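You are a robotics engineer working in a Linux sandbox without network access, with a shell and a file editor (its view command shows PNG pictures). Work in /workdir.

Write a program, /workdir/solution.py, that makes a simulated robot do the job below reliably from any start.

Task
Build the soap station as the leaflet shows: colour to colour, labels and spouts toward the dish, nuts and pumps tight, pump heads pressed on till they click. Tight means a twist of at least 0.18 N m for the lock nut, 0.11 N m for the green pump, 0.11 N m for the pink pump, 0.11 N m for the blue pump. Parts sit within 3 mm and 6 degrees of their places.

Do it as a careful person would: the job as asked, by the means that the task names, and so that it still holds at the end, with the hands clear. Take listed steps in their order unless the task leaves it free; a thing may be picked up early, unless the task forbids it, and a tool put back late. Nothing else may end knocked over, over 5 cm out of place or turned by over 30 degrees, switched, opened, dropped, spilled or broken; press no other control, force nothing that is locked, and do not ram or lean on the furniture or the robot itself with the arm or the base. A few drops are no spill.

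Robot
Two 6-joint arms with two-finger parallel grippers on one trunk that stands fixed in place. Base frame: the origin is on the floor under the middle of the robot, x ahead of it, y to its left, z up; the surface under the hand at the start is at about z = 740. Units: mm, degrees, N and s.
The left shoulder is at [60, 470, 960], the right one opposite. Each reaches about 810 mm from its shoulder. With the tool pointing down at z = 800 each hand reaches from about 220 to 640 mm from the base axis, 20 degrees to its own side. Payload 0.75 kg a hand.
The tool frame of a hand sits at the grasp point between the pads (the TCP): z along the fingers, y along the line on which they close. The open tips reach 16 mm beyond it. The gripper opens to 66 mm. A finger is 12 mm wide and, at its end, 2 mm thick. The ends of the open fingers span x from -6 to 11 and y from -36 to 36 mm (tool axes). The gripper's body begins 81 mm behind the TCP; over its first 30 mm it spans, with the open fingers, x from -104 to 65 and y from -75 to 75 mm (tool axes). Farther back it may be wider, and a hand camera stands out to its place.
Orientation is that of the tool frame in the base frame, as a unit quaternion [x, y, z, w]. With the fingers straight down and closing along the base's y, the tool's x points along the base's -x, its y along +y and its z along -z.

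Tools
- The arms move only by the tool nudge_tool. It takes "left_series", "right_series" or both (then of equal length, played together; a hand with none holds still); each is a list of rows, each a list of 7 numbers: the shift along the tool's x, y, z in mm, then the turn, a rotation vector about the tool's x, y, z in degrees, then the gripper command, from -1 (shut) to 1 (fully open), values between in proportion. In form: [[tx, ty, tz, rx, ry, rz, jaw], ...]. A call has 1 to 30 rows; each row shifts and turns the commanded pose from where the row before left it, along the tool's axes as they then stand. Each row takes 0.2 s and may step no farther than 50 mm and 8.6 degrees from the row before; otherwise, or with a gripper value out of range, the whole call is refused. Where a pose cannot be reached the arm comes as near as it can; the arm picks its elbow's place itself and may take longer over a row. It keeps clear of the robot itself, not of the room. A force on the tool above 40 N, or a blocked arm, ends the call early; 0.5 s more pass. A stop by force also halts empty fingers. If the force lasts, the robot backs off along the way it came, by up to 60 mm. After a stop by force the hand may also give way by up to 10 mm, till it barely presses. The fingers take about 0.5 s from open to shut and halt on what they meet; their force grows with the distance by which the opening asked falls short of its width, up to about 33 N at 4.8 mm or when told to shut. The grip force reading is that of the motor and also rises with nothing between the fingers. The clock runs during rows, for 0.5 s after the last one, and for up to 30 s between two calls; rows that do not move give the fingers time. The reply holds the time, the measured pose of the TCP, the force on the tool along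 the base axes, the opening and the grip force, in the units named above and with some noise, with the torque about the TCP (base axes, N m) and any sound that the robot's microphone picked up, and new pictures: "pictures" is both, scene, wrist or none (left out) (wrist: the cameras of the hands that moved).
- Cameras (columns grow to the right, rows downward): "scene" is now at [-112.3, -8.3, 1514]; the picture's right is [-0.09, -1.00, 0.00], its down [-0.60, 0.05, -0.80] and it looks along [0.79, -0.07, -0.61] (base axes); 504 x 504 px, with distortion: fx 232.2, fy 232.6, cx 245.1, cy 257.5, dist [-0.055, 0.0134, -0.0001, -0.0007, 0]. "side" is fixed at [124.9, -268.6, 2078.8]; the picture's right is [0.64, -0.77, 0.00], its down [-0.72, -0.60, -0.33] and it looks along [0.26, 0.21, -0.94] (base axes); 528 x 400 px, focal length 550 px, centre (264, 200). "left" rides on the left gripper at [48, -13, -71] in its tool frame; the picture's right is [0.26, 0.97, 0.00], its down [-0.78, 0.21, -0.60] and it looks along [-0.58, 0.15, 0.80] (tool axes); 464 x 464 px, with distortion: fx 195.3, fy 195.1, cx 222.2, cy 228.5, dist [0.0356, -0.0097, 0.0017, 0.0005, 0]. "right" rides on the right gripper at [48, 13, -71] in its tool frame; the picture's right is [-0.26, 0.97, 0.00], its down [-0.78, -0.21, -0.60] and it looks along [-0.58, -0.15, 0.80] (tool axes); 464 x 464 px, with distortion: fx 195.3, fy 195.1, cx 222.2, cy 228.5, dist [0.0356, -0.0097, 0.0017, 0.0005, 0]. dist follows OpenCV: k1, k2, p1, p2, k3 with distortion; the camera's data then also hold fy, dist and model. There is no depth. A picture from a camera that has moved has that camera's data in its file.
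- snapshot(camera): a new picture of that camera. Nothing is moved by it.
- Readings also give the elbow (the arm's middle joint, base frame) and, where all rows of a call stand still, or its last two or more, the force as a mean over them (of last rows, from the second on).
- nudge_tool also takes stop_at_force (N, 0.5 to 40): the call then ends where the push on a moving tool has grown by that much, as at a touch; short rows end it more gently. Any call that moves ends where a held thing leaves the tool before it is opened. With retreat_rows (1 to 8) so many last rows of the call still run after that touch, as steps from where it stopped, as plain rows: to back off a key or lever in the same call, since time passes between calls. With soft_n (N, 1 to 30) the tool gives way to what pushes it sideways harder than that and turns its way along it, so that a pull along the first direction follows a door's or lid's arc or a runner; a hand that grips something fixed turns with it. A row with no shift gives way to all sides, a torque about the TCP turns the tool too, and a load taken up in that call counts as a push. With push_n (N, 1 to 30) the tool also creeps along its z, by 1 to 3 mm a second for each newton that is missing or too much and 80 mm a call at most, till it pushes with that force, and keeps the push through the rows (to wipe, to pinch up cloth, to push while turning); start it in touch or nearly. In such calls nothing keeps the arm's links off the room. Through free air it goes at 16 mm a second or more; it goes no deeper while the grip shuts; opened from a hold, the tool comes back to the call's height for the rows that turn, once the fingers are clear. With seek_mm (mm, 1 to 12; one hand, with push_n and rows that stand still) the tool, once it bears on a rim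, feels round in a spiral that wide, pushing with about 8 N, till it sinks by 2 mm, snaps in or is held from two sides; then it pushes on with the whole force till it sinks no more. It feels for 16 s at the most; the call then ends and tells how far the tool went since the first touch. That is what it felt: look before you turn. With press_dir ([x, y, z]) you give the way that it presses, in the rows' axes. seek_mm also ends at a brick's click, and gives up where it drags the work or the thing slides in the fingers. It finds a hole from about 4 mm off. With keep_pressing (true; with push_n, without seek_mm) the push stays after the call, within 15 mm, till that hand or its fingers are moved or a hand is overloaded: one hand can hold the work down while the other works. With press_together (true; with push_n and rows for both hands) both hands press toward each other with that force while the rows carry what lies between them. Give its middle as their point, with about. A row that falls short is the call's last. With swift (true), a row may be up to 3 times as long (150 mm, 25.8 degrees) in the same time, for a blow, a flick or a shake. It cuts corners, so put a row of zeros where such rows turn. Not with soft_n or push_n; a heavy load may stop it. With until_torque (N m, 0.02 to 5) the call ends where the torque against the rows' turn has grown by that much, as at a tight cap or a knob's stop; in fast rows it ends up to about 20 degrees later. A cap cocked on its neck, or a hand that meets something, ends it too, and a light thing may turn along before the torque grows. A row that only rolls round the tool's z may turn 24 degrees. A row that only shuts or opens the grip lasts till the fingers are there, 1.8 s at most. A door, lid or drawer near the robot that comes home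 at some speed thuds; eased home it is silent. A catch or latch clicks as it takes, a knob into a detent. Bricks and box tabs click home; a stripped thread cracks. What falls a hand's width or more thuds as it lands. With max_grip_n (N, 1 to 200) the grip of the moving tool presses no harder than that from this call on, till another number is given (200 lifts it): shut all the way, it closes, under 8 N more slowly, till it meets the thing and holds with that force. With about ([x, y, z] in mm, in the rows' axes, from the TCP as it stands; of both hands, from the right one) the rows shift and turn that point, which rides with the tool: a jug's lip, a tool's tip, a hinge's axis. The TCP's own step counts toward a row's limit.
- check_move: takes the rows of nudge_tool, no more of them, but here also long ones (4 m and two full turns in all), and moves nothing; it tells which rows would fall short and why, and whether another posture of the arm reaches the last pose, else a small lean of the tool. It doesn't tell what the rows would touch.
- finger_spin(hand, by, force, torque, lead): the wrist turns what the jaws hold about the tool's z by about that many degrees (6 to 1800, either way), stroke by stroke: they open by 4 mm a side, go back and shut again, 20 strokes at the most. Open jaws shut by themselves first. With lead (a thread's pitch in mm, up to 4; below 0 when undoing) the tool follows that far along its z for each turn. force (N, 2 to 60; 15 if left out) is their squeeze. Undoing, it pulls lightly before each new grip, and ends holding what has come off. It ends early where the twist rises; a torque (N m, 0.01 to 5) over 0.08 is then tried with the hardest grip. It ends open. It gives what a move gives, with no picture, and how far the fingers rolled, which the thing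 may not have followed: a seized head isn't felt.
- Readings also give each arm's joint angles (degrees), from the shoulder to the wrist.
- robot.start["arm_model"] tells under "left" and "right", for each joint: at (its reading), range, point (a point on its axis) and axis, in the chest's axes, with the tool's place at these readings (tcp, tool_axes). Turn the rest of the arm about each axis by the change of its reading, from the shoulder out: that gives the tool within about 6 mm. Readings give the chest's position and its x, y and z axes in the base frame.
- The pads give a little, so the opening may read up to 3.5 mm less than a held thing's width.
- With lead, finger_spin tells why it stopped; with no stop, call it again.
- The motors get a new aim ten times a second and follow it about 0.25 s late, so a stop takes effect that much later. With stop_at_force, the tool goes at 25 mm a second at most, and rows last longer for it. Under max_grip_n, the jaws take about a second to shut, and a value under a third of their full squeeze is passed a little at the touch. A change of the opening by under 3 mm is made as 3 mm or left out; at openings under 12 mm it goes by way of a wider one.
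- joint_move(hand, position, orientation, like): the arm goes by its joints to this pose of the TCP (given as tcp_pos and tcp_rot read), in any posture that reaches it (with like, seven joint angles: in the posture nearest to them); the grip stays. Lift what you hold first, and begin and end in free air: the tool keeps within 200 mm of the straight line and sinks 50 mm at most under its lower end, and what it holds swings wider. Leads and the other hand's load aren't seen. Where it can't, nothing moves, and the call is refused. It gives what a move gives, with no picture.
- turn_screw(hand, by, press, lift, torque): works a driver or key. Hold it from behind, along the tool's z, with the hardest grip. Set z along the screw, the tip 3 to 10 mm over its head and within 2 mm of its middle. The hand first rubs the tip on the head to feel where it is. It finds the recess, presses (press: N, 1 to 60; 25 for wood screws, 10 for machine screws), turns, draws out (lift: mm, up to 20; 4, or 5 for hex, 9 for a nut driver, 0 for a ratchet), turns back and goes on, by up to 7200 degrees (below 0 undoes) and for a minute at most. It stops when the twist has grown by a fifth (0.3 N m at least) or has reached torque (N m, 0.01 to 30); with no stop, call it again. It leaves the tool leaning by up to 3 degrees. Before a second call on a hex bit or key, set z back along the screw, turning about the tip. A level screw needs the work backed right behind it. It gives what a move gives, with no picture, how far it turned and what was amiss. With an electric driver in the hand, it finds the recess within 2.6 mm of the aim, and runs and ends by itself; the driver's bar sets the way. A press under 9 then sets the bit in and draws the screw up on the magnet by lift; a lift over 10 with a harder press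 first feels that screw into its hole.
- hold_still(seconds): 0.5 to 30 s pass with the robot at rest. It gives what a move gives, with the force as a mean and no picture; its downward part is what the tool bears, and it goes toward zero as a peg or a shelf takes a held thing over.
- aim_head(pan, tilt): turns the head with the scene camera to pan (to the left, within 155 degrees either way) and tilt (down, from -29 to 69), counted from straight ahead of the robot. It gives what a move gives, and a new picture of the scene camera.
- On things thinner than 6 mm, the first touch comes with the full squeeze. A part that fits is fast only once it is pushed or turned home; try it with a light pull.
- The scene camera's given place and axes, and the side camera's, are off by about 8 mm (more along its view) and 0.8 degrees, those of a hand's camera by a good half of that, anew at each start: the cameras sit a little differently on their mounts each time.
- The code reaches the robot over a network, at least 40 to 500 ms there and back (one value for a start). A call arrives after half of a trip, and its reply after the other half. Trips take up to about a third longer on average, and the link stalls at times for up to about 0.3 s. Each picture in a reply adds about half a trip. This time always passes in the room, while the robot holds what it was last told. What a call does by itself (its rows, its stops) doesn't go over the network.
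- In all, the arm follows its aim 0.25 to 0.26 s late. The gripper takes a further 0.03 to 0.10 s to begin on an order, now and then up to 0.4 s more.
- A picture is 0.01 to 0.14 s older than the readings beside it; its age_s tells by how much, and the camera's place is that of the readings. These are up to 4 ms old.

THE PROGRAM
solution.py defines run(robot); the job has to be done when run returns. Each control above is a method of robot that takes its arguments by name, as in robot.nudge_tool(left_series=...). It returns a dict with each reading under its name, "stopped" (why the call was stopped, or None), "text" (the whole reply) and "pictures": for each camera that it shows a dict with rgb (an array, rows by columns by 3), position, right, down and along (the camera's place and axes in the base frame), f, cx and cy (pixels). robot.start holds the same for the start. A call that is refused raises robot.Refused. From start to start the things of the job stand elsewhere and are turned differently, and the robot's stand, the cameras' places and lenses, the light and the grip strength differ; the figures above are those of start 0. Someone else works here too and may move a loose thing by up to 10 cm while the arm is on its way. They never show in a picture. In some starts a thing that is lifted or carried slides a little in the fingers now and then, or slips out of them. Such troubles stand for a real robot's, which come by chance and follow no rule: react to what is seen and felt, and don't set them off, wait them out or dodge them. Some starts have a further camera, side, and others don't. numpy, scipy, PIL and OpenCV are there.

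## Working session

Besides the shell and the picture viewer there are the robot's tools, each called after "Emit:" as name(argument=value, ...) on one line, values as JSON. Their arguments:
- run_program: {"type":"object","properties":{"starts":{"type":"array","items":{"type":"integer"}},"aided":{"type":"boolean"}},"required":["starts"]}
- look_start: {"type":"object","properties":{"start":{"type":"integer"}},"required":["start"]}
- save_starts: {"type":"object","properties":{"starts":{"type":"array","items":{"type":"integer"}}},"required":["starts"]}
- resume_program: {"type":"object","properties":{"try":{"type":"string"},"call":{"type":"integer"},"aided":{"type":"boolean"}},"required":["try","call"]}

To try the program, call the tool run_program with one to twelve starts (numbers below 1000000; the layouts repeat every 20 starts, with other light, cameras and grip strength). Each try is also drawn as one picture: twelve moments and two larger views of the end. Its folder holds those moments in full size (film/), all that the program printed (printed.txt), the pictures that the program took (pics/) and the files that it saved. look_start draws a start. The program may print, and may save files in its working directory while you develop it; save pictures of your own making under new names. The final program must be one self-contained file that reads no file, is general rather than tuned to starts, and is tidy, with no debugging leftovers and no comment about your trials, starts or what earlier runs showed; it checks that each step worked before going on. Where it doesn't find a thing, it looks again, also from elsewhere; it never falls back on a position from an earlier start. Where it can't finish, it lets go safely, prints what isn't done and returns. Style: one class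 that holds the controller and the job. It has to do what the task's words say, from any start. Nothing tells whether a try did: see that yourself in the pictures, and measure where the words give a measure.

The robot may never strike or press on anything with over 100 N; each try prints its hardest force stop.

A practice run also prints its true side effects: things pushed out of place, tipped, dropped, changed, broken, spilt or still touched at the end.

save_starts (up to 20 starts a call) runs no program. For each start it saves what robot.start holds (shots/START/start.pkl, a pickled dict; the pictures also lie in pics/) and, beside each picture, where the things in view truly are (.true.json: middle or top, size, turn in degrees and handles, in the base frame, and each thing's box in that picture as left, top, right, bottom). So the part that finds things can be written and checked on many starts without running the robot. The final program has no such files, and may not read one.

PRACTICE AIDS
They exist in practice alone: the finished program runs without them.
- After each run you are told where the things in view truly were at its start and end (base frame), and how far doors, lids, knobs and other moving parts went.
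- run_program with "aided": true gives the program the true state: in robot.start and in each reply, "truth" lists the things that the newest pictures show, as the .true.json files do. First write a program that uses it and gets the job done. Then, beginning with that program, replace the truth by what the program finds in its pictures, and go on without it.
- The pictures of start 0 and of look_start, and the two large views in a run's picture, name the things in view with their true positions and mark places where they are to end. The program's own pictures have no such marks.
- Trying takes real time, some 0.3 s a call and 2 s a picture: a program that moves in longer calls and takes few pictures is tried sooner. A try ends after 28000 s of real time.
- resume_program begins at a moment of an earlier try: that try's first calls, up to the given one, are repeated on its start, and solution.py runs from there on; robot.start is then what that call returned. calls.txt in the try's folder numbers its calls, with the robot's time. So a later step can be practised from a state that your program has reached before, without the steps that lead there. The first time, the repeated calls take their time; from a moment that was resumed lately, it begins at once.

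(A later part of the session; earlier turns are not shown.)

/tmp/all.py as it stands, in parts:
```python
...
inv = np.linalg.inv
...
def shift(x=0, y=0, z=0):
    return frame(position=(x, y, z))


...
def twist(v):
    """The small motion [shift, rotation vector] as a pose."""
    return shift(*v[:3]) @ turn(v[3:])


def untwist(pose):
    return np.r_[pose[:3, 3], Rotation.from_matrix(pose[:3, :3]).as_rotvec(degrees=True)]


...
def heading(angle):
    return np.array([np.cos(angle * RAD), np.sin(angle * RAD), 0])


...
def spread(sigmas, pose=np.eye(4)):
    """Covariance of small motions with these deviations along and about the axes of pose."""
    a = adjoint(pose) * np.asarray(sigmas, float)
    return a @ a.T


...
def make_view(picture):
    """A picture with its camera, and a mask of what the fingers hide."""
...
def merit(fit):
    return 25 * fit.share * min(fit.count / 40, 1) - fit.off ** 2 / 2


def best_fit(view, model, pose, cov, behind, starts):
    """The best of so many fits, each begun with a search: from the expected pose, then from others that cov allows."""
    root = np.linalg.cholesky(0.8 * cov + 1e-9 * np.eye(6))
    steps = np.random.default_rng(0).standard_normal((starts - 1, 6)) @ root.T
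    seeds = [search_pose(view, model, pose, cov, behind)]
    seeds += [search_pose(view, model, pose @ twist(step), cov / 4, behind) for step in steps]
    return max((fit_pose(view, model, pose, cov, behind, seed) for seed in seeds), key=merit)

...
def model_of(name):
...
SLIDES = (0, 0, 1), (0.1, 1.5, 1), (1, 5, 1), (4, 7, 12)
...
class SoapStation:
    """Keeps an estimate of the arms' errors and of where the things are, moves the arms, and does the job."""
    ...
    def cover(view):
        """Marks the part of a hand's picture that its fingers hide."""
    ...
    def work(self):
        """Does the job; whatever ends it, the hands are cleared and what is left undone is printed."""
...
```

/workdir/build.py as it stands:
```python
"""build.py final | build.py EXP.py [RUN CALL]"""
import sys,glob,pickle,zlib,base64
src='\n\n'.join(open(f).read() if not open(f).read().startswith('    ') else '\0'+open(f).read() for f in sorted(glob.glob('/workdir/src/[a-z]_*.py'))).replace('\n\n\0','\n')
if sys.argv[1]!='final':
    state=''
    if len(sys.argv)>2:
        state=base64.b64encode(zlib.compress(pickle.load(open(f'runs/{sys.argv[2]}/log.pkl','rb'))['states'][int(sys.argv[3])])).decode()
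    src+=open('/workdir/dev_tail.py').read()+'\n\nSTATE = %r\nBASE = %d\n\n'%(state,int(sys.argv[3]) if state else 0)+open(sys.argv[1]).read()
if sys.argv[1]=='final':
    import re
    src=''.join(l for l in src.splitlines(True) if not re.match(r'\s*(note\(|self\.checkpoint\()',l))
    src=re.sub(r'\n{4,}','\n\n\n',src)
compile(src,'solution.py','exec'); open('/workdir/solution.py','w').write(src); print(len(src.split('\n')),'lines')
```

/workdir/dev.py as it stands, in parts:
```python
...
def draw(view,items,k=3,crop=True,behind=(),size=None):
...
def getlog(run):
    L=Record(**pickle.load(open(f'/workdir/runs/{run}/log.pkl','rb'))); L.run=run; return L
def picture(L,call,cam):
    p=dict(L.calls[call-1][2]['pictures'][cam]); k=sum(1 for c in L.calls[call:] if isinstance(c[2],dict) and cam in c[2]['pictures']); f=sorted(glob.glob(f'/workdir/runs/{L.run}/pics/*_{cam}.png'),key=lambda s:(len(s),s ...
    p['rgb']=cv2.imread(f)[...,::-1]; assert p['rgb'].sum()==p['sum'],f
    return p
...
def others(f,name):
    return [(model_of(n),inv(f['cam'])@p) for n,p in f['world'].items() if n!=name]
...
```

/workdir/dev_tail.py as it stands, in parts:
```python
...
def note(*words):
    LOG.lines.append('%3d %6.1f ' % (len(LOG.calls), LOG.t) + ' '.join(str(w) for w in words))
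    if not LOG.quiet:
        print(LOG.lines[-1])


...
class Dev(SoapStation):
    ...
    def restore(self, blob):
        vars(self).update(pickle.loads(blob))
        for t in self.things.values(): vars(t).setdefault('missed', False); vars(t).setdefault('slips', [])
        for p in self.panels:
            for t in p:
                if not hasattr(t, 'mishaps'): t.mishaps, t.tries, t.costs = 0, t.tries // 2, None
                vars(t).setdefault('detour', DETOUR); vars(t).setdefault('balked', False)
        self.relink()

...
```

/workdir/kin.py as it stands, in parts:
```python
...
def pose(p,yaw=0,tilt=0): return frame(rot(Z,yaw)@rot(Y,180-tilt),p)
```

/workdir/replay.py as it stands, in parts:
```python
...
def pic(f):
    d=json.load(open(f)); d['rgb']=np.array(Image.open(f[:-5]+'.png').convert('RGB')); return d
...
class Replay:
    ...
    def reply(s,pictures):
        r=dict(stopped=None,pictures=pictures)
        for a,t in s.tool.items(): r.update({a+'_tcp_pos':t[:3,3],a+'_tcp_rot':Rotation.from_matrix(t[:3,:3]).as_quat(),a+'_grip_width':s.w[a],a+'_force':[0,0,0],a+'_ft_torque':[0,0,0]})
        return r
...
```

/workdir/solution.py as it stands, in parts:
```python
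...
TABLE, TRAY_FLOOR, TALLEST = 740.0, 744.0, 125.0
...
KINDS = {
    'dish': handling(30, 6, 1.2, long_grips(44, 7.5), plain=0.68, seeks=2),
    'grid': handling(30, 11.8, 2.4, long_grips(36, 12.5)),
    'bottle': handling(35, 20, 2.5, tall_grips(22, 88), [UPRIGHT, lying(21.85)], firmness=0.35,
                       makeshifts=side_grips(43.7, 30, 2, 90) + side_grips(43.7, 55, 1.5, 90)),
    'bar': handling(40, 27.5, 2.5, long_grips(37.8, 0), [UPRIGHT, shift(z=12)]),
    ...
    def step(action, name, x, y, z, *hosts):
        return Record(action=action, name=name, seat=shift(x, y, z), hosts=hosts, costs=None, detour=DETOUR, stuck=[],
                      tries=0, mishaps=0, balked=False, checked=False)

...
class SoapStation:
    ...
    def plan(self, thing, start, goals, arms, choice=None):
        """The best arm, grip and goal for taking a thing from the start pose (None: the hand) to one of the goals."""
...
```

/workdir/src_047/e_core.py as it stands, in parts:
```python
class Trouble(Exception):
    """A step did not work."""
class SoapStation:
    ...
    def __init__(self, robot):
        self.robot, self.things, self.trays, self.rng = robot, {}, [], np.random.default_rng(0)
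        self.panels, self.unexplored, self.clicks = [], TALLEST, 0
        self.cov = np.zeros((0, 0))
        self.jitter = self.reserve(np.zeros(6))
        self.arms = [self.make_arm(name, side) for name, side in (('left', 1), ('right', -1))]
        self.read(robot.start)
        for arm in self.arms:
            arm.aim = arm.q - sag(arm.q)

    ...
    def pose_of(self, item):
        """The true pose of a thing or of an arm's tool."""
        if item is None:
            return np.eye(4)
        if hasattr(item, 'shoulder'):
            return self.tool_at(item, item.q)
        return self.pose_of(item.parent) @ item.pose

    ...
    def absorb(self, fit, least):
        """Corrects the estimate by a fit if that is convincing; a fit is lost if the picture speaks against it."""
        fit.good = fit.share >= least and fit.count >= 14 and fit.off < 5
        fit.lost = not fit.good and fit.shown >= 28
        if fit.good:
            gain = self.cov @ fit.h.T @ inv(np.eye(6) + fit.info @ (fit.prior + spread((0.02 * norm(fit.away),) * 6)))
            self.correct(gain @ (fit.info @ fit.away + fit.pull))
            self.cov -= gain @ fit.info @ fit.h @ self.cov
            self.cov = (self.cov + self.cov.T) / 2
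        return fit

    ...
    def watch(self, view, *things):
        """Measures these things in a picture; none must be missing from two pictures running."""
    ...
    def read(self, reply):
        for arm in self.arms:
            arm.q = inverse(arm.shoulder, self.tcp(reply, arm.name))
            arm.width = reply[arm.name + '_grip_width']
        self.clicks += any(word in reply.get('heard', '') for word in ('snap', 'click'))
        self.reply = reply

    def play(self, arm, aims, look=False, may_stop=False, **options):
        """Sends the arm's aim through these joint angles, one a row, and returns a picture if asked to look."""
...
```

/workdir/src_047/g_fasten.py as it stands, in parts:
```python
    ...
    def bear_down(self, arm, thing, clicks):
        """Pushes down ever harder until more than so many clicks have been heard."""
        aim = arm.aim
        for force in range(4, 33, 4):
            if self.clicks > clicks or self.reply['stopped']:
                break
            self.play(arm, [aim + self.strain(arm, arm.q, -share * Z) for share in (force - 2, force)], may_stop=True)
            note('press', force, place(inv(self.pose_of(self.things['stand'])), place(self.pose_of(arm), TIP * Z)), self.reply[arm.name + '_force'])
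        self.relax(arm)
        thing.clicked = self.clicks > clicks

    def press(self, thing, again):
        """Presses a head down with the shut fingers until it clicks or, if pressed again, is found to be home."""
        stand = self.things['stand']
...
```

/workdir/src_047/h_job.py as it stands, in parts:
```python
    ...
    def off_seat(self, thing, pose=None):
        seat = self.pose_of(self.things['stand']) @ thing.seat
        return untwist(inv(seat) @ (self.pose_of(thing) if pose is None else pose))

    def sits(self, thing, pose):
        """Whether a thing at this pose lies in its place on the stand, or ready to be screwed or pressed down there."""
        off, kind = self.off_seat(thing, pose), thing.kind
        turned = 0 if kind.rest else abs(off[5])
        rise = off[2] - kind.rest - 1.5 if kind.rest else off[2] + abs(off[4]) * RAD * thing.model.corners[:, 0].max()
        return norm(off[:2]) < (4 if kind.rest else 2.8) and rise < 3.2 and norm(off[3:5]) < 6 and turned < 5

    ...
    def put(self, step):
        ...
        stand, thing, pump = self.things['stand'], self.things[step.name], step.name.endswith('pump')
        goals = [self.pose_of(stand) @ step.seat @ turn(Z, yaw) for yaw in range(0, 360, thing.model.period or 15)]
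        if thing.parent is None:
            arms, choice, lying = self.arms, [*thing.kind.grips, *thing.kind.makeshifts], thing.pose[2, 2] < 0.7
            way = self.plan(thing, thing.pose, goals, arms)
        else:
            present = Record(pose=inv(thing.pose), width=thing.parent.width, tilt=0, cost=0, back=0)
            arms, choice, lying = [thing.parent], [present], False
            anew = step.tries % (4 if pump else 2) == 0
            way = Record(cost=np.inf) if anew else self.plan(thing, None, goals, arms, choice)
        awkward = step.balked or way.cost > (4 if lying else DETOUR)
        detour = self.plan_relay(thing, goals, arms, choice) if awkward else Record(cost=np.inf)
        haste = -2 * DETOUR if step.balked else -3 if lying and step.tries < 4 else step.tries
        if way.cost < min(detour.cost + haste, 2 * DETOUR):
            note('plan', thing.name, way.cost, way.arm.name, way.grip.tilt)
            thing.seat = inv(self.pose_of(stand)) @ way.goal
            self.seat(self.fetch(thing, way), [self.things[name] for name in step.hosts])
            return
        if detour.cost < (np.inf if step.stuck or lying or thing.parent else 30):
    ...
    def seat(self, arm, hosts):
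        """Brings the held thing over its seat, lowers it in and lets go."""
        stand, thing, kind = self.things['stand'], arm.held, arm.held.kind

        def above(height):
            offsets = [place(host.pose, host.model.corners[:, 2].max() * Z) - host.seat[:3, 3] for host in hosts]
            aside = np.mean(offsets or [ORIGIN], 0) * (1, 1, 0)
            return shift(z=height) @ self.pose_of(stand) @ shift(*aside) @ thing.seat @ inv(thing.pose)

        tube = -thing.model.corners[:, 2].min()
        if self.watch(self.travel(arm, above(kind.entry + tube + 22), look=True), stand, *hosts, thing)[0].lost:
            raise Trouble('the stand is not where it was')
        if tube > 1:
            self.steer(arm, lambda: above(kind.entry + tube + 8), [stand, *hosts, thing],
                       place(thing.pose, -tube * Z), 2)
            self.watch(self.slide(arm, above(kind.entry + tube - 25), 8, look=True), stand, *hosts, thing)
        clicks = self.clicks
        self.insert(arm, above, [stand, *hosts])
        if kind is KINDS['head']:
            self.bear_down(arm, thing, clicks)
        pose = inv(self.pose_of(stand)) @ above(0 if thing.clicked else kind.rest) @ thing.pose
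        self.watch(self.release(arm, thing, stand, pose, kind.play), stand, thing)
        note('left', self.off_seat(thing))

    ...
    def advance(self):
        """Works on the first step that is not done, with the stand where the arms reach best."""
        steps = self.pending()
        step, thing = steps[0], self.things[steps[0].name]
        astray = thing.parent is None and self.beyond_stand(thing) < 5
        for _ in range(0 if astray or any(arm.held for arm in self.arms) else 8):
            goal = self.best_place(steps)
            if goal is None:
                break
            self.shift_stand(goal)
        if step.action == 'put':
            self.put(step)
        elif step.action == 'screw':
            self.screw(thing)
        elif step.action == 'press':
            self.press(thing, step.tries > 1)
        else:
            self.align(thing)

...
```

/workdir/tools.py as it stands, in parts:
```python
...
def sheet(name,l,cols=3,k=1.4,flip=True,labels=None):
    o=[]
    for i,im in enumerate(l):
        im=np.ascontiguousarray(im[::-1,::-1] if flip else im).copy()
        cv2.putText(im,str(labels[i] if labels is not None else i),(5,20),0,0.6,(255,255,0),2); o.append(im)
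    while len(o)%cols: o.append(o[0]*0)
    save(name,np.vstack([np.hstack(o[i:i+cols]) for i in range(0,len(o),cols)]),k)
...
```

```bash
cd /workdir && sed -n 95,291p src/b_vision.py; cat dev.py
```

```text
def hidden(planes, points, eye, grow=-1.2):
    """Which of the points lie behind one of these solids, seen from the eye."""
    start = planes[..., :3] @ points.T + planes[..., 3:] - grow
    fall = start - (planes[..., :3] @ eye + planes[..., 3] - grow)[..., None] + 1e-9
    enter, leave = np.where(fall > 0, start / fall, 0).max(1), np.where(fall < 0, start / fall, 1).min(1)
    return (np.minimum(leave, 1) > np.maximum(enter, 0)).any(0)


def visible_edges(model, eye):
    """Point, direction, inward direction and contrast of the samples that show from the eye."""
    e = model.edges
    centre, along, face, other, radius = e[:, :3], e[:, 3:6], e[:, 6:9], e[:, 9:12], e[:, 12:13]
    sight = unit(eye - centre)
    first, second = (face * sight).sum(1) > 0, (other * sight).sum(1) > 0
    outer = first != second
    out = unit(np.cross(along, sight))
    out *= np.sign((out * (face + other)).sum(1, keepdims=True))
    points = centre + radius * np.where(outer[:, None], out, unit(face + other))
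    inward = np.where(outer[:, None], -out, -other)
    cue = np.where(outer[:, None], e[:, 13:17], e[:, 17:21])
    keep = (first | second) & cue.any(1)
    keep[keep] = ~hidden(model.planes, points[keep], eye)
    return points[keep], along[keep], inward[keep], cue[keep]


# ---------------------------------------------------------------- pictures

GAMMA = 2.2


def make_view(picture):
    """A picture with its camera, and a mask of what the fingers hide."""
    fy = picture.get('fy', picture['f'])
    axes = Rotation.from_matrix(np.array([picture['right'], picture['down'], picture['along']]).T).as_matrix()
    rgb = np.asarray(picture['rgb'], np.float32)
    return Record(rgb=rgb, light=cv2.GaussianBlur((rgb / 255) ** GAMMA, (0, 0), 0.6), blurred={},
                  pose=frame(axes, picture['position']), covered=np.zeros(rgb.shape[:2], np.float32),
                  matrix=np.array([[picture['f'], 0, picture['cx']], [0, fy, picture['cy']], [0, 0, 1]]),
                  dist=np.asarray(picture.get('dist', np.zeros(5)), float), things=[])


def pixels(view, points):
    """Where points, given in the camera's frame, show in the picture."""
    depth = np.maximum(points[..., 2], 1e-3)
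    x, y = np.clip(points[..., 0] / depth, -1.6, 1.6), np.clip(points[..., 1] / depth, -1.6, 1.6)
    k1, k2, p1, p2, k3 = view.dist
    r2 = x * x + y * y
    gain = 1 + r2 * (k1 + r2 * (k2 + r2 * k3))
    u = x * gain + 2 * p1 * x * y + p2 * (r2 + 2 * x * x)
    v = y * gain + p1 * (r2 + 2 * y * y) + 2 * p2 * x * y
    return np.stack([u, v], -1) * view.matrix.diagonal()[:2] + view.matrix[:2, 2]


def rays(view, uv):
    flat = cv2.undistortPoints(np.asarray(uv, float).reshape(-1, 1, 2), view.matrix, view.dist).reshape(-1, 2)
    return np.c_[flat, np.ones(len(flat))]


def lookup(image, uv, outside=None):
    """The values of an image at these pixels."""
    grid = np.asarray(uv, np.float32).reshape(len(uv), -1, 2)
    border = (dict(borderMode=cv2.BORDER_REPLICATE) if outside is None
              else dict(borderMode=cv2.BORDER_CONSTANT, borderValue=(outside,) * 4))
    return cv2.remap(image, grid, None, cv2.INTER_LINEAR, **border).reshape(uv.shape[:-1] + image.shape[2:])


def blurred(view, sigma):
    if sigma not in view.blurred:
        view.blurred[sigma] = cv2.GaussianBlur(view.rgb, (0, 0), sigma)
    return view.blurred[sigma]


def in_sight(view, points, behind=()):
    """Which points (camera frame) are in the picture and clear of the fingers and of other things."""
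    uv = pixels(view, points)
    clear = (points[:, 2] > 10) & (lookup(view.covered, uv, 1) < 0.5)
    clear &= (uv > 3).all(1) & (uv < np.array(view.rgb.shape[1::-1]) - 4).all(1)
    for model, pose in behind:
        centre, back = place(pose, model.centre), inv(pose)
        near = clear & (norm(np.cross(unit(points), centre), axis=1) < model.size + 2)
        if near.any():
            clear[near] = ~hidden(model.planes, place(back, points[near] - 3 * unit(points[near])), back[:3, 3], 0.7)
    return clear


def project_edges(view, model, pose, behind):
    """A model's visible samples in the picture: pixel, inward normal, contrast, and motion per unit twist."""
    points, along, inward, cue = visible_edges(model, inv(pose)[:3, 3])
    if len(points):
        keep = in_sight(view, place(pose, points), behind)
        points, along, inward, cue = points[keep], along[keep], inward[keep], cue[keep]
    if len(points) < 6:
        return None
    uv = pixels(view, place(pose, points))
    slope = np.stack([pixels(view, place(pose, points + 0.1 * axis)) - uv for axis in (X, Y, Z)], -1) / 0.1
    tangent = np.einsum('nij,nj->ni', slope, along)
    normal = unit(tangent[:, ::-1] * (1, -1))
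    normal *= np.sign(np.einsum('ni,nij,nj->n', normal, slope, inward))[:, None]
    motion = np.concatenate([slope, np.cross(points[:, None], slope) * RAD], -1)
    return Record(uv=uv, normal=normal, cue=cue, motion=motion, points=points,
                  weight=np.minimum(norm(tangent, axis=1), 1.0))


def contrast(image, uv, normal, cue, gap):
    """The contrast across the edge at uv (samples by trials), in units of a plain edge."""
    step = normal[:, None] * gap
    value = np.einsum('nkc,nc->nk', lookup(image, uv + step) - lookup(image, uv - step), cue[:, :3])
    return np.where(cue[:, 3:] > 0, np.abs(value), value)


def search_pose(view, model, pose, cov, behind=()):
    """Searches the poses that cov allows for the one whose outline best lies on the picture's edges."""
    rng = np.random.default_rng(0)
    start, root = pose, np.linalg.cholesky(cov + 1e-9 * np.eye(6))
    mean, factor = np.zeros(6), np.eye(6) * 1.2
    for _ in range(7):
        pose = start @ twist(root @ mean)
        seen = project_edges(view, model, pose, behind)
        if seen is None:
            break
        pick = slice(None, None, len(seen.uv) // 130 + 1)
        motion = seen.motion[pick] @ root
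        reach = np.sqrt(((motion @ factor) ** 2).sum((1, 2)).mean())
        if reach < 0.8:
            break
        sigma = float(np.clip(round(reach / 5), 1, 4))
        trials = rng.standard_normal((900, 6)) @ factor.T
        trials[0] = 0
        uv = seen.uv[pick, None] + (motion @ trials.T).transpose(0, 2, 1)
        value = contrast(blurred(view, sigma), uv, seen.normal[pick], seen.cue[pick], 1.2 * sigma)
        value = value / (np.abs(value) + 1) * (1 - lookup(view.covered, uv, 1))
        score = np.average(value, 0, seen.weight[pick]) - 0.004 * ((mean + trials) ** 2).sum(1)
        best = trials[np.argsort(-score)[:25]]
        centre = best[:3].mean(0)
        factor = np.linalg.cholesky(0.6 * (best - centre).T @ (best - centre) / len(best) + 0.05 * factor @ factor.T)
        mean = mean + centre
    return start @ twist(root @ mean)


def find_edges(view, seen, reach):
    """For each sample: how far inward the picture's edge lies (pixels), and how plain it is (0 to 1)."""
    offsets = np.arange(-reach - 1.5, reach + 1.75, 0.5)
    uv = seen.uv[:, None] + offsets[:, None] * seen.normal[:, None]
    side = seen.normal[:, None, ::-1] * (1, -1)
    light = sum(lookup(view.light, uv + k * side) for k in (-1, 0, 1)) / 3
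    inner, outer = light[:, 4:], light[:, :-4]
    seeming, linear = (np.einsum('nkc,nc->nk', step, seen.cue[:, :3]) for step in (
        255 * (inner ** (1 / GAMMA) - outer ** (1 / GAMMA)), inner - outer))
    seeming, linear = (np.where(seen.cue[:, 3:] > 0, np.abs(a), a) for a in (seeming, linear))
    before, mid, after, seeming = linear[:, :-2], linear[:, 1:-1], linear[:, 2:], seeming[:, 1:-1]
    peak = (mid >= before) & (mid > after) & (seeming > 0.2) & (lookup(view.covered, uv[:, 3:-3], 1) < 0.5)
    plain = np.where(peak, seeming / (np.abs(seeming) + 1), 0)
    k = np.argmax(plain * np.exp(-0.5 * (offsets[3:-3] / reach) ** 2), 1)
    before, mid, after, plain = (a[np.arange(len(k)), k] for a in (before, mid, after, plain))
    return offsets[k + 3] + np.clip(0.25 * (after - before) / np.maximum(2 * mid - before - after, 1e-9), -1, 1), plain


def fit_pose(view, model, pose, cov, behind=(), seed=None):
    """Fits a model to a picture, from a pose (camera frame) whose covariance is cov (model frame).

    The result tells the pose, its covariance, what the picture alone says of it (info), the share of
    the outline that was found, and how far the pose lies from the one expected (in deviations).
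    """
    expected, pose, prior = pose, pose if seed is None else seed, inv(cov + 1e-8 * np.eye(6))
    for reach in (4, 3, 2.5, 2):
        seen = project_edges(view, model, pose, behind)
        if seen is None:
            return Record(pose=expected, cov=cov, info=np.zeros((6, 6)), pull=np.zeros(6), share=0.0,
                          count=0, shown=0, off=0.0)
        offset, plain = find_edges(view, seen, reach)
        slope = np.einsum('ni,nij->nj', seen.normal, seen.motion)
        away, step = untwist(inv(expected) @ pose), np.zeros(6)
        for _ in range(4):
            miss = offset - slope @ step
            weight = 2 * seen.weight * plain / (1 + (miss / (0.3 * reach)) ** 2) ** 2
            info = (slope.T * weight) @ slope
            step = np.linalg.solve(info + prior, slope.T @ (weight * offset) - prior @ away)
        pose = pose @ twist(step)
    away = untwist(inv(expected) @ pose)
    found = np.minimum(2.5 * plain, 1) * (np.abs(miss) < 1.0)
    return Record(pose=pose, cov=inv(info + prior), info=info, pull=slope.T @ (weight * miss),
                  share=np.average(found, 0, seen.weight), count=(found * seen.weight).sum(), shown=seen.weight.sum(),
                  off=np.sqrt(away @ prior @ away))


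def merit(fit):
    return 25 * fit.share * min(fit.count / 40, 1) - fit.off ** 2 / 2


def best_fit(view, model, pose, cov, behind, starts):
    """The best of so many fits, each begun with a search: from the expected pose, then from others that cov allows."""
    root = np.linalg.cholesky(0.8 * cov + 1e-9 * np.eye(6))
    steps = np.random.default_rng(0).standard_normal((starts - 1, 6)) @ root.T
    seeds = [search_pose(view, model, pose, cov, behind)]
    seeds += [search_pose(view, model, pose @ twist(step), cov / 4, behind) for step in steps]
    return max((fit_pose(view, model, pose, cov, behind, seed) for seed in seeds), key=merit)
import glob
open('/tmp/all.py','w').write('\n'.join(open(_f).read() for _f in sorted(glob.glob('/workdir/src/[a-z]_*.py')))); exec(compile(open('/tmp/all.py').read(),'/tmp/all.py','exec'))
import pickle, json, time
from tools import load, truth, save, sheet, zoom, pic
np.set_printoptions(precision=2,suppress=True,linewidth=200)
SH={'left':np.array([60,470,960.]),'right':np.array([60,-470,960.])}
def tcp(r,h): return frame(Rotation.from_quat(r[h+'_tcp_rot']).as_matrix(),r[h+'_tcp_pos'])
def draw(view,items,k=3,crop=True,behind=(),size=None):
    S=[project_edges(view,m,p,behind) for m,p in items]; S=[s for s in S if s is not None]
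    im=cv2.resize(view.rgb.clip(0,255).astype('uint8'),None,fx=k,fy=k,interpolation=cv2.INTER_CUBIC)
    for s in S:
        o,pl=find_edges(view,s,2)
        for (u,v),a,b in zip(s.uv,o,pl):
            cv2.circle(im,(int((u+.5)*k),int((v+.5)*k)),1,(0,255,255) if b>.2 and abs(a)<1 else (255,0,0),-1)
    if crop and S:
        uv=np.vstack([s.uv for s in S]); c=(uv.min(0)+uv.max(0))/2; r=(uv.max(0)-uv.min(0)).max()/2+12
        im=cv2.getRectSubPix(im,(int(2*r*k),int(2*r*k)),tuple(float(x) for x in (c*k).round()))
    if size: im=cv2.resize(im,(size,size),interpolation=cv2.INTER_AREA if im.shape[0]>size else cv2.INTER_CUBIC)
    return im
def darkmask(view):
    m=(blurred(view,1).max(2)<62).astype('uint8'); m=cv2.morphologyEx(m,cv2.MORPH_OPEN,np.ones((7,7)))
    view.covered=cv2.dilate(m,np.ones((9,9))).astype('float32')
from scipy.optimize import least_squares
from scipy.spatial import cKDTree
import inspect
def refine_dims(fn,names,obs,rounds=3,fixed={},bias=True):
    """obs: list of [view,pose,cov,behind]; poses are refitted (prior: the given pose), dims updated"""
    g={k:p.default for k,p in inspect.signature(fn).parameters.items()}; g.update(fixed)
    for it in range(rounds):
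        M=fn(**g); Ms=[fn(**{**g,k:g[k]+.002}) for k in names]
        n=len(names)+1; H=np.eye(n)*.05; b=np.zeros(n); rms=[]
        if not bias: H[-1,-1]=1e9
        for v,T,cov,beh in obs:
            f=fit_pose(v,M,T,cov,beh,search=False); s=project_edges(v,M,f.pose,beh)
            if s is None: continue
            o,pl=find_edges(v,s,2.5); w=2*s.weight*pl/(1+(o/.9)**2)**2
            A=np.einsum('ni,nij->nj',s.normal,s.motion); B=[]
            for m in Ms:
                P=visible_edges(m,inv(f.pose)[:3,3])[0]; d,i=cKDTree(P).query(s.points)
                B.append(np.where(d<.02,np.einsum('nj,nj->n',A[:,:3],P[i]-s.points)/.002,0))
            B=np.array(B+[(s.cue[:,3]==0)*np.sign(s.cue[:,:3].sum(1).round(3))]).T
            Pi=inv(cov+1e-8*np.eye(6)); away=untwist(inv(T)@f.pose)
            Haa=inv((A.T*w)@A+Pi); Hab=(A.T*w)@B
            H+=(B.T*w)@B-Hab.T@Haa@Hab; b+=B.T@(w*o)-Hab.T@Haa@(A.T@(w*o)-Pi@away); rms.append(np.sqrt((w*o*o).sum()/w.sum()))
        d=np.linalg.solve(H,b); sd=np.sqrt(np.diag(inv(H)))
        for k,x in zip(names,d): g[k]+=x
        print(' '.join('%s=%.2f(%.2f)'%(k,g[k],e) for k,e in zip(names,sd)),'bias %.2f'%d[-1],'rms %.2f'%np.mean(rms))
    return g
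def getlog(run):
    L=Record(**pickle.load(open(f'/workdir/runs/{run}/log.pkl','rb'))); L.run=run; return L
def picture(L,call,cam):
    p=dict(L.calls[call-1][2]['pictures'][cam]); k=sum(1 for c in L.calls[call:] if isinstance(c[2],dict) and cam in c[2]['pictures']); f=sorted(glob.glob(f'/workdir/runs/{L.run}/pics/*_{cam}.png'),key=lambda s:(len(s),s))[-1-k]
    p['rgb']=cv2.imread(f)[...,::-1]; assert p['rgb'].sum()==p['sum'],f
    return p
def fitview(L,f):
    v=make_view(picture(L,f['call'],f['arm'])); v.arm=Record(width=f['width'],mount=f['mount']); SoapStation.cover(None,v); v.pose=f['cam']; return v
def others(f,name):
    return [(model_of(n),inv(f['cam'])@p) for n,p in f['world'].items() if n!=name]
def show(run,calls,name='a',cols=3,k=1.4,only=None):
    L=getlog(run); ims=[]
    calls=[next(k for k in range(c,c+50) if isinstance(L.calls[k-1][2],dict) and L.calls[k-1][2]['pictures']) for c in calls]
    for c in calls:
        F=[f for f in L.fits if f['call']==c]
        if not F:
            cam=list(L.calls[c-1][2]['pictures'])[0]; ims.append(cv2.resize(picture(L,c,cam)['rgb'].copy(),(int(464*k),)*2)); continue
        v=fitview(L,F[-1]); im=cv2.resize(v.rgb.clip(0,255).astype('uint8'),None,fx=k,fy=k,interpolation=cv2.INTER_CUBIC)
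        for f in {f['name']:f for f in F}.values():
            if f['name']=='fingers' or only is not None and f['name'] not in only: continue
            s=project_edges(v,model_of(f['name']),f['pose'],others(f,f['name']))
            if s is None: continue
            o,pl=find_edges(v,s,2)
            for (u,w),a,b in zip(s.uv,o,pl): cv2.circle(im,(int((u+.5)*k),int((w+.5)*k)),1 if k>1.3 else 0,((0,255,255) if f['good'] else (255,255,0)) if b>.2 and abs(a)<1 else (255,0,0),-1)
        cv2.drawContours(im,cv2.findContours(cv2.resize((v.covered>.5).astype('uint8'),im.shape[:2]),0,1)[0],-1,(160,120,0),1)
        ims.append(cv2.resize(im,(int(464*k),)*2))
    sheet(name,ims,cols,1,True,calls)

exec(compile(open('/workdir/dev_tail.py').read(),'dev_tail.py','exec'))
def offline(run,cls=None):
    L=getlog(run); job=(cls or Dev)(Record(start=L.start)); return L,job
def views_of(L,job,first=0,last=9999):
    for i,(n,a,r) in enumerate(L.calls):
        if not isinstance(r,dict) or not first<=i+1<=last or 'time_s' not in r: continue
        job.read(r)
        for arm in job.arms:
            if arm.name in r['pictures']:
                v=make_view(picture(L,i+1,arm.name)); v.arm=arm; v.q=arm.q; v.call=i+1; v.width=arm.width; job.cover(v)
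                job.renew(job.jitter,(.2,.2,.2,.08,.08,.08)); job.loosen(arm.slot[:6],.015); yield v
def closeups(run,items,cols=4,size=330,name='a'):
    """items: (call, thing)"""
    L=getlog(run); ims=[]
    for c,n in items:
        f=[f for f in L.fits if f['call']==c and f['name']==n][-1]; v=fitview(L,f)
        ims.append(draw(v,[(model_of(n),f['pose'])],3,True,others(f,n),size))
    sheet(name,ims,cols,1,True,[c for c,n in items])
```

```bash
cd /workdir && grep -n "\.lost" src/*.py; cat > t63.py <<'E'
from replay import *
L=getlog('042_start279')
F=[f for f in L.fits if f['name']=='green head' and f['width']<25][0]
M=model_of('green head')
def view(run,n):
    v=make_view(pic(glob.glob(f'runs/{run}/pics/{n}_*.json')[0])); v.arm=Record(width=22,mount=F['mount']); SoapStation.cover(v); return v
def ladder(v,pose,inhand,cov0,behind=()):
    slack=spread((3,.3,3,1,5,3),inv(inhand)@shift(z=10))
    for share,pen,starts in SLIDES:
        f=best_fit(v,M,pose,cov0+share*slack,behind,starts)
        print('   ',share,'share %.2f n %d off %.1f score %.1f'%(f.share,f.count,f.off,merit(f)-pen),untwist(inv(pose)@f.pose).round(1))
v=view('047_start332',823)
f=best_fit(v,M,F['pose'],spread((3,3,4,3,3,6)),(),12); print(f.share,f.count,untwist(inv(F['pose'])@f.pose))
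ims=[draw(v,[(M,f.pose)],size=300)]
for n in (824,826):
    w=view('047_start332',n); print(n); ladder(w,f.pose,F['mount']@f.pose,spread((.4,)*6)); ims.append(draw(w,[(M,f.pose)],size=300))
sheet('a',ims,3,1,True,[823,824,826])
for run in sorted(glob.glob('runs/04[02]*')):
    run=run.split('/')[1]
    if not any(('SLID' in l or 'FAR' in l) and 'head' in l for l in open(f'runs/{run}/trace.txt')): continue
    L=getlog(run); calls={int(l.split()[0]) for l in open(f'runs/{run}/trace.txt') if ('SLID' in l or 'FAR' in l) and 'head' in l}
    for f in L.fits:
        if f['call'] in calls and 'head' in f['name'] and f['width']<25:
            M=model_of(f['name']); v=make_view(picture(L,f['call'],f['arm'])); v.arm=Record(width=f['width'],mount=f['mount']); SoapStation.cover(v)
            print(run,f['call'],f['name']); ladder(v,f['expected'],f['mount']@f['expected'],spread((.4,)*6),others(f,f['name']))
E
python t63.py
```

```text
src/e_core.py:105:        fit.lost = not fit.good and fit.shown >= 28
src/e_core.py:139:            missed, thing.missed = thing.missed, fit.share < 0.17 and fit.shown >= 14 if thing.kind else fit.lost
src/h_job.py:187:        if self.watch(self.travel(arm, above(kind.entry + tube + 22), look=True), stand, *hosts, thing)[0].lost:
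0.5605025647750448 20.73859489667666 [-6.46 -4.95  0.85  0.66 -1.14 -0.23]
824
    0 share 0.30 n 10 off 0.1 score 2.0 [-0. -0.  0. -0. -0. -0.]
    0.1 share 0.33 n 11 off 0.2 score 0.9 [-0.1 -0.  -0.  -0.  -0.  -0. ]
    1 share 0.40 n 14 off 0.7 score -1.6 [ 0.2 -0.8 -1.5 -0.5 -0.4  0.1]
    4 share 0.48 n 17 off 0.8 score -2.2 [ 1.2 -2.  -3.7 -3.5 -1.9  0.9]
826
    0 share 0.50 n 18 off 0.3 score 5.7 [-0.1 -0.1  0.   0.  -0.   0. ]
    0.1 share 0.49 n 18 off 0.4 score 3.9 [-0.1 -0.1  0.  -0.1 -0.1 -0. ]
    1 share 0.56 n 21 off 1.2 score 1.8 [ 0.3 -1.4 -2.  -1.6 -0.8  0.3]
    4 share 0.60 n 22 off 0.9 score 0.9 [ 0.3 -1.6 -1.9 -4.  -1.7  1.1]
040_start247 766 blue head
    0 share 0.51 n 21 off 0.6 score 6.6 [-0.1 -0.2  0.   0.1 -0.  -0. ]
    0.1 share 0.59 n 26 off 1.0 score 7.6 [ 0.2 -0.8 -0.4  0.2  0.1 -0.2]
    1 share 0.74 n 31 off 0.6 score 9.7 [ 0.7 -1.3 -0.8 -0.2 -0.3 -0.6]
    4 share 0.77 n 32 off 0.4 score 8.5 [-0.9  1.2  1.  -0.8 -0.5 -0.8]
040_start249 810 green head
    0 share 0.45 n 34 off 0.9 score 9.4 [-0.2 -0.   0.  -0.1 -0.1 -0.3]
    0.1 share 0.46 n 35 off 0.7 score 8.4 [-0.2 -0.1 -0.3 -0.2 -0.2 -0.4]
    1 share 0.55 n 43 off 1.2 score 8.2 [-0.4 -0.2 -0.6  2.   0.1 -1.2]
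    4 share 0.61 n 48 off 0.8 score 8.0 [-0.3 -0.2 -0.4  3.1  0.1 -1.6]
040_start249 829 pink head
    0 share 0.00 n 0 off 0.0 score -0.0 [ 0.  0.  0. -0.  0. -0.]
    0.1 share 0.00 n 0 off 0.0 score -1.5 [ 0.  0.  0.  0.  0. -0.]
    1 share 0.00 n 0 off 0.0 score -5.0 [ 0.  0.  0.  0.  0. -0.]
    4 share 0.81 n 30 off 5.4 score -6.2 [18.9  6.9 -0.8  3.8 -7.9 18.3]
040_start252 727 pink head
    0 share 0.53 n 24 off 0.4 score 7.9 [-0.1 -0.1  0.  -0.  -0.  -0. ]
    0.1 share 0.60 n 27 off 0.5 score 8.5 [-0.2 -0.4 -0.2 -0.2  0.1  0. ]
    1 share 0.74 n 36 off 1.1 score 11.4 [-0.9 -0.9 -2.5 -0.4 -0.   0.6]
    4 share 0.76 n 38 off 0.8 score 11.1 [-1.  -1.2 -3.9  1.5 -1.   0.4]
040_start252 755 blue head
    0 share 0.53 n 22 off 0.5 score 7.3 [-0.   0.2 -0.1 -0.  -0.   0. ]
    0.1 share 0.49 n 20 off 1.2 score 3.8 [-0.  -0.4  0.5  0.4 -0.1 -0.7]
    1 share 0.73 n 29 off 1.2 score 7.7 [-1.1  1.6  2.  -0.4 -0.8 -1.5]
    4 share 0.78 n 30 off 0.8 score 7.3 [ 2.1 -3.4 -1.5 -1.5 -2.  -2.5]
040_start253 739 blue head
    0 share 0.67 n 56 off 2.0 score 14.8 [-0.1  0.3  0.7 -0.1 -0.   0.1]
    0.1 share 0.73 n 61 off 2.3 score 13.9 [-0.2 -1.2  1.7  1.2 -0.5  0.4]
    1 share 0.86 n 73 off 1.4 score 15.7 [-0.3 -2.6  2.5  0.2 -0.5  0. ]
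    4 share 0.87 n 74 off 1.0 score 14.3 [-0.1 -2.9  2.7 -0.1 -1.4 -0.1]
042_start262 724 blue head
    0 share 0.53 n 19 off 0.3 score 6.5 [-0.  -0.   0.   0.1 -0.  -0.1]
    0.1 share 0.60 n 24 off 1.2 score 6.8 [-0.3  1.  -0.1 -0.2 -0.1  0.1]
    1 share 0.76 n 29 off 1.0 score 8.3 [-1.1  2.   1.2 -1.  -1.  -0.8]
    4 share 0.76 n 29 off 0.7 score 6.6 [-1.   1.9  1.4 -2.5 -2.5 -1.8]
042_start269 684 blue head
    0 share 0.49 n 39 off 2.5 score 9.2 [-0.7  0.4  0.1 -0.1 -0.2 -0.5]
    0.1 share 0.50 n 40 off 2.2 score 8.6 [-0.4  0.1  0.6 -1.  -0.9 -1.6]
    1 share 0.64 n 50 off 1.8 score 9.4 [ 0.6 -1.8  3.8 -6.1 -2.  -0.4]
    4 share 0.82 n 64 off 1.6 score 12.2 [-1.6  3.  -3.6  6.3  0.5 -3.3]
042_start276 754 blue head
    0 share 0.09 n 7 off 0.4 score 0.4 [ 0.1 -0.1 -0.  -0.   0.  -0. ]
    0.1 share 0.39 n 32 off 3.7 score -0.4 [ 0.9 -0.7 -0.6  1.2  1.7  2.9]
    1 share 0.68 n 56 off 2.5 score 9.0 [-0.9  1.1  1.5  0.3  2.6  6.8]
    4 share 0.76 n 58 off 1.9 score 10.2 [ 0.8 -0.9  6.4 -1.9  2.3  6.5]
042_start276 774 blue head
    0 share 0.40 n 29 off 1.0 score 7.0 [-0.  -0.  -0.   0.1 -0.  -0.4]
    0.1 share 0.45 n 32 off 0.8 score 7.3 [ 0.3  0.2  0.   0.3 -0.4 -0.8]
    1 share 0.57 n 37 off 2.4 score 5.5 [ 3.3  2.9  3.7  5.4 -6.9 -3.4]
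    4 share 0.66 n 43 off 1.4 score 8.6 [ 3.3  3.   4.1  6.7 -8.4 -2.8]
```

View /workdir/v/a.png

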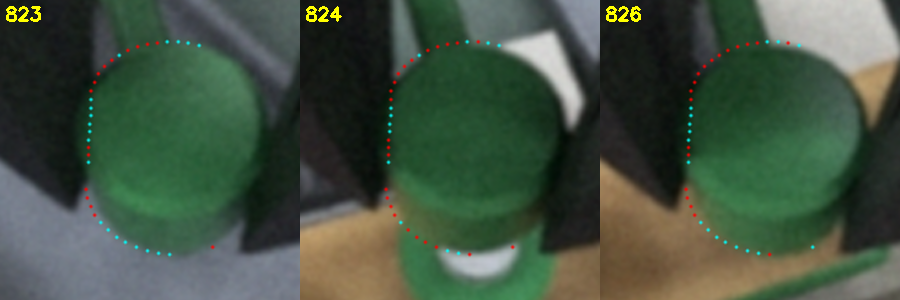

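```bash
cd /workdir && nproc; for d in runs/047_start* runs/046_start271; do echo $d $(stat -c %y $d/solution.py | cut -c12-19) $(ls -tr $d/pics | head -1 | xargs -I{} stat -c %y $d/pics/{} | cut -c12-19) $(stat -c %y $d/film.png | cut -c12-19); done; cat > e1.py <<'E'
def S(f,a,b):
    p='src/'+f; s=open(p).read(); assert s.count(a)==1,(f,a,s.count(a)); open(p,'w').write(s.replace(a,b))
S('e_core.py','''        self.panels, self.unexplored, self.clicks = [], TALLEST, 0
''','''        self.panels, self.unexplored, self.clicks, self.mishaps = [], TALLEST, 0, 0
''')
S('e_core.py','''        """Corrects the estimate by a fit if that is convincing; a fit is lost if the picture speaks against it."""
''','''        """Corrects the estimate by a fit if that is convincing; a fit is lost if the picture speaks against it.

        A glimpse past a load can mislead, so after each mishap of a step more must be in view for that verdict.
        """
''')
S('e_core.py','''fit.shown >= 28
''','''fit.shown >= 28 * (1 + 2 * self.mishaps)
''')
S('h_job.py','''        step, thing = steps[0], self.things[steps[0].name]
''','''        step, thing, self.mishaps = steps[0], self.things[steps[0].name], steps[0].mishaps
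''')
S('h_job.py','''            anew = step.tries % (4 if pump else 2) == 0
            way = Record(cost=np.inf) if anew else self.plan(thing, None, goals, arms, choice)
''','''            way = self.plan(thing, None, goals, arms, choice) if pump and step.tries % 4 else Record(cost=np.inf)
''')
S('h_job.py','''        """Brings the held thing over its seat, lowers it in and lets go."""''','''        """Brings the held thing over its seat, lowers it in and lets go; a head must click or be seen to sit."""''')
S('h_job.py','''        if kind is KINDS['head']:
            self.bear_down(arm, thing, clicks)
''','''        if kind is KINDS['head'] and not self.bear_down(arm, thing, clicks):
            fit = self.watch(self.play(arm, [arm.aim], look=True), stand, thing)[1]
            note('unclicked', self.off_seat(thing))
            if not (fit.good and self.sits(thing, self.pose_of(thing)) and self.off_seat(thing)[2] > -2.5):
                raise Trouble(f'the {thing.name} has missed its pump')
''')
S('g_fasten.py','''        """Pushes down ever harder until more than so many clicks have been heard."""
        aim = arm.aim
''','''        """Pushes down ever harder until it hears more than so many clicks or sinks too far; tells if it clicked."""
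        aim, lowest = arm.aim, self.pose_of(arm)[2, 3] - 2 * thing.kind.rest
''')
S('g_fasten.py','''            if self.clicks > clicks or self.reply['stopped']:
''','''            if self.clicks > clicks or self.reply['stopped'] or self.pose_of(arm)[2, 3] < lowest:
''')
S('g_fasten.py','''        thing.clicked = self.clicks > clicks

''','''        thing.clicked = self.clicks > clicks
        return thing.clicked

''')
E
python e1.py; python - <<'E'
import glob,re
# how far the fingertips had sunk before the step that clicked
for f in sorted(glob.glob('/workdir/runs/0[34]*/trace.txt')):
    if int(f.split('/')[3][:3])<36: continue
    z=[];out=[]
    for l in open(f):
        w=l.split()
        if len(w)<3: continue
        if w[2]=='press': z.append(float(re.findall(r'-?\d+\.\d*(?:e-?\d+)?',' '.join(w[3:]))[2]))
        elif z and w[2] in('left','TROUBLE','====='):
            if len(z)>1 and z[0]-z[-2]>5.5: out.append('%.1f/%d'%(z[0]-z[-2],len(z)))
            z=[]
    if out: print(f.split('/')[3],out)
E
```

```text
2
runs/047_start321 21:50:40 00:00:00 00:00:00
runs/047_start323 21:50:41 00:00:00 00:00:00
runs/047_start325 21:50:41 00:00:00 00:00:00
runs/047_start326 21:50:41 00:00:00 00:00:00
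runs/047_start327 21:51:00 00:00:00 00:00:00
runs/047_start328 21:51:00 00:00:00 00:00:00
runs/047_start331 21:51:20 00:00:00 00:00:00
runs/047_start332 21:51:21 00:00:00 00:00:00
runs/047_start333 21:51:20 00:00:00 00:00:00
runs/047_start334 21:50:59 00:00:00 00:00:00
runs/047_start335 21:51:22 00:00:00 00:00:00
runs/047_start337 21:51:00 00:00:00 00:00:00
runs/046_start271 21:22:49 00:00:00 00:00:00
037_start222 ['7.7/7']
037_start234 ['6.1/6']
040_start249 ['19.4/8']
```

```bash
cd /workdir && sed -i "s/        vars(self).update(pickle.loads(blob))/        self.mishaps = 0; vars(self).update(pickle.loads(blob))/" dev_tail.py && cat > x16.py <<'E'
def experiment(s):
    rng=np.random.default_rng(int(abs(s.robot.start['left_tcp_pos'][0])*10+abs(s.robot.start['right_tcp_pos'][1])*1000))
    todo={'green head','pink head','blue head'}; frozen=[]
    def see(self, view, thing, *a, f=SoapStation.see, **k):
        if frozen and thing is frozen[0]: return Record(good=True,lost=False,share=1,shown=50)
        return f(self, view, thing, *a, **k)
    def insert(self, arm, above, watch, f=SoapStation.insert):
        thing=arm.held
        if thing.name in todo:
            todo.discard(thing.name); a=rng.uniform(0,360)
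            bias=np.r_[heading(a)*rng.uniform(4,7), heading(rng.uniform(0,360))*10]
            thing.pose=thing.pose@twist(bias); frozen.append(thing); note('FORCED',bias)
        try: return f(self, arm, above, watch)
        finally: frozen.clear()
    Dev.see, Dev.insert = see, insert
    s.work()
E
python build.py x16.py
```

```text
2497 lines
```

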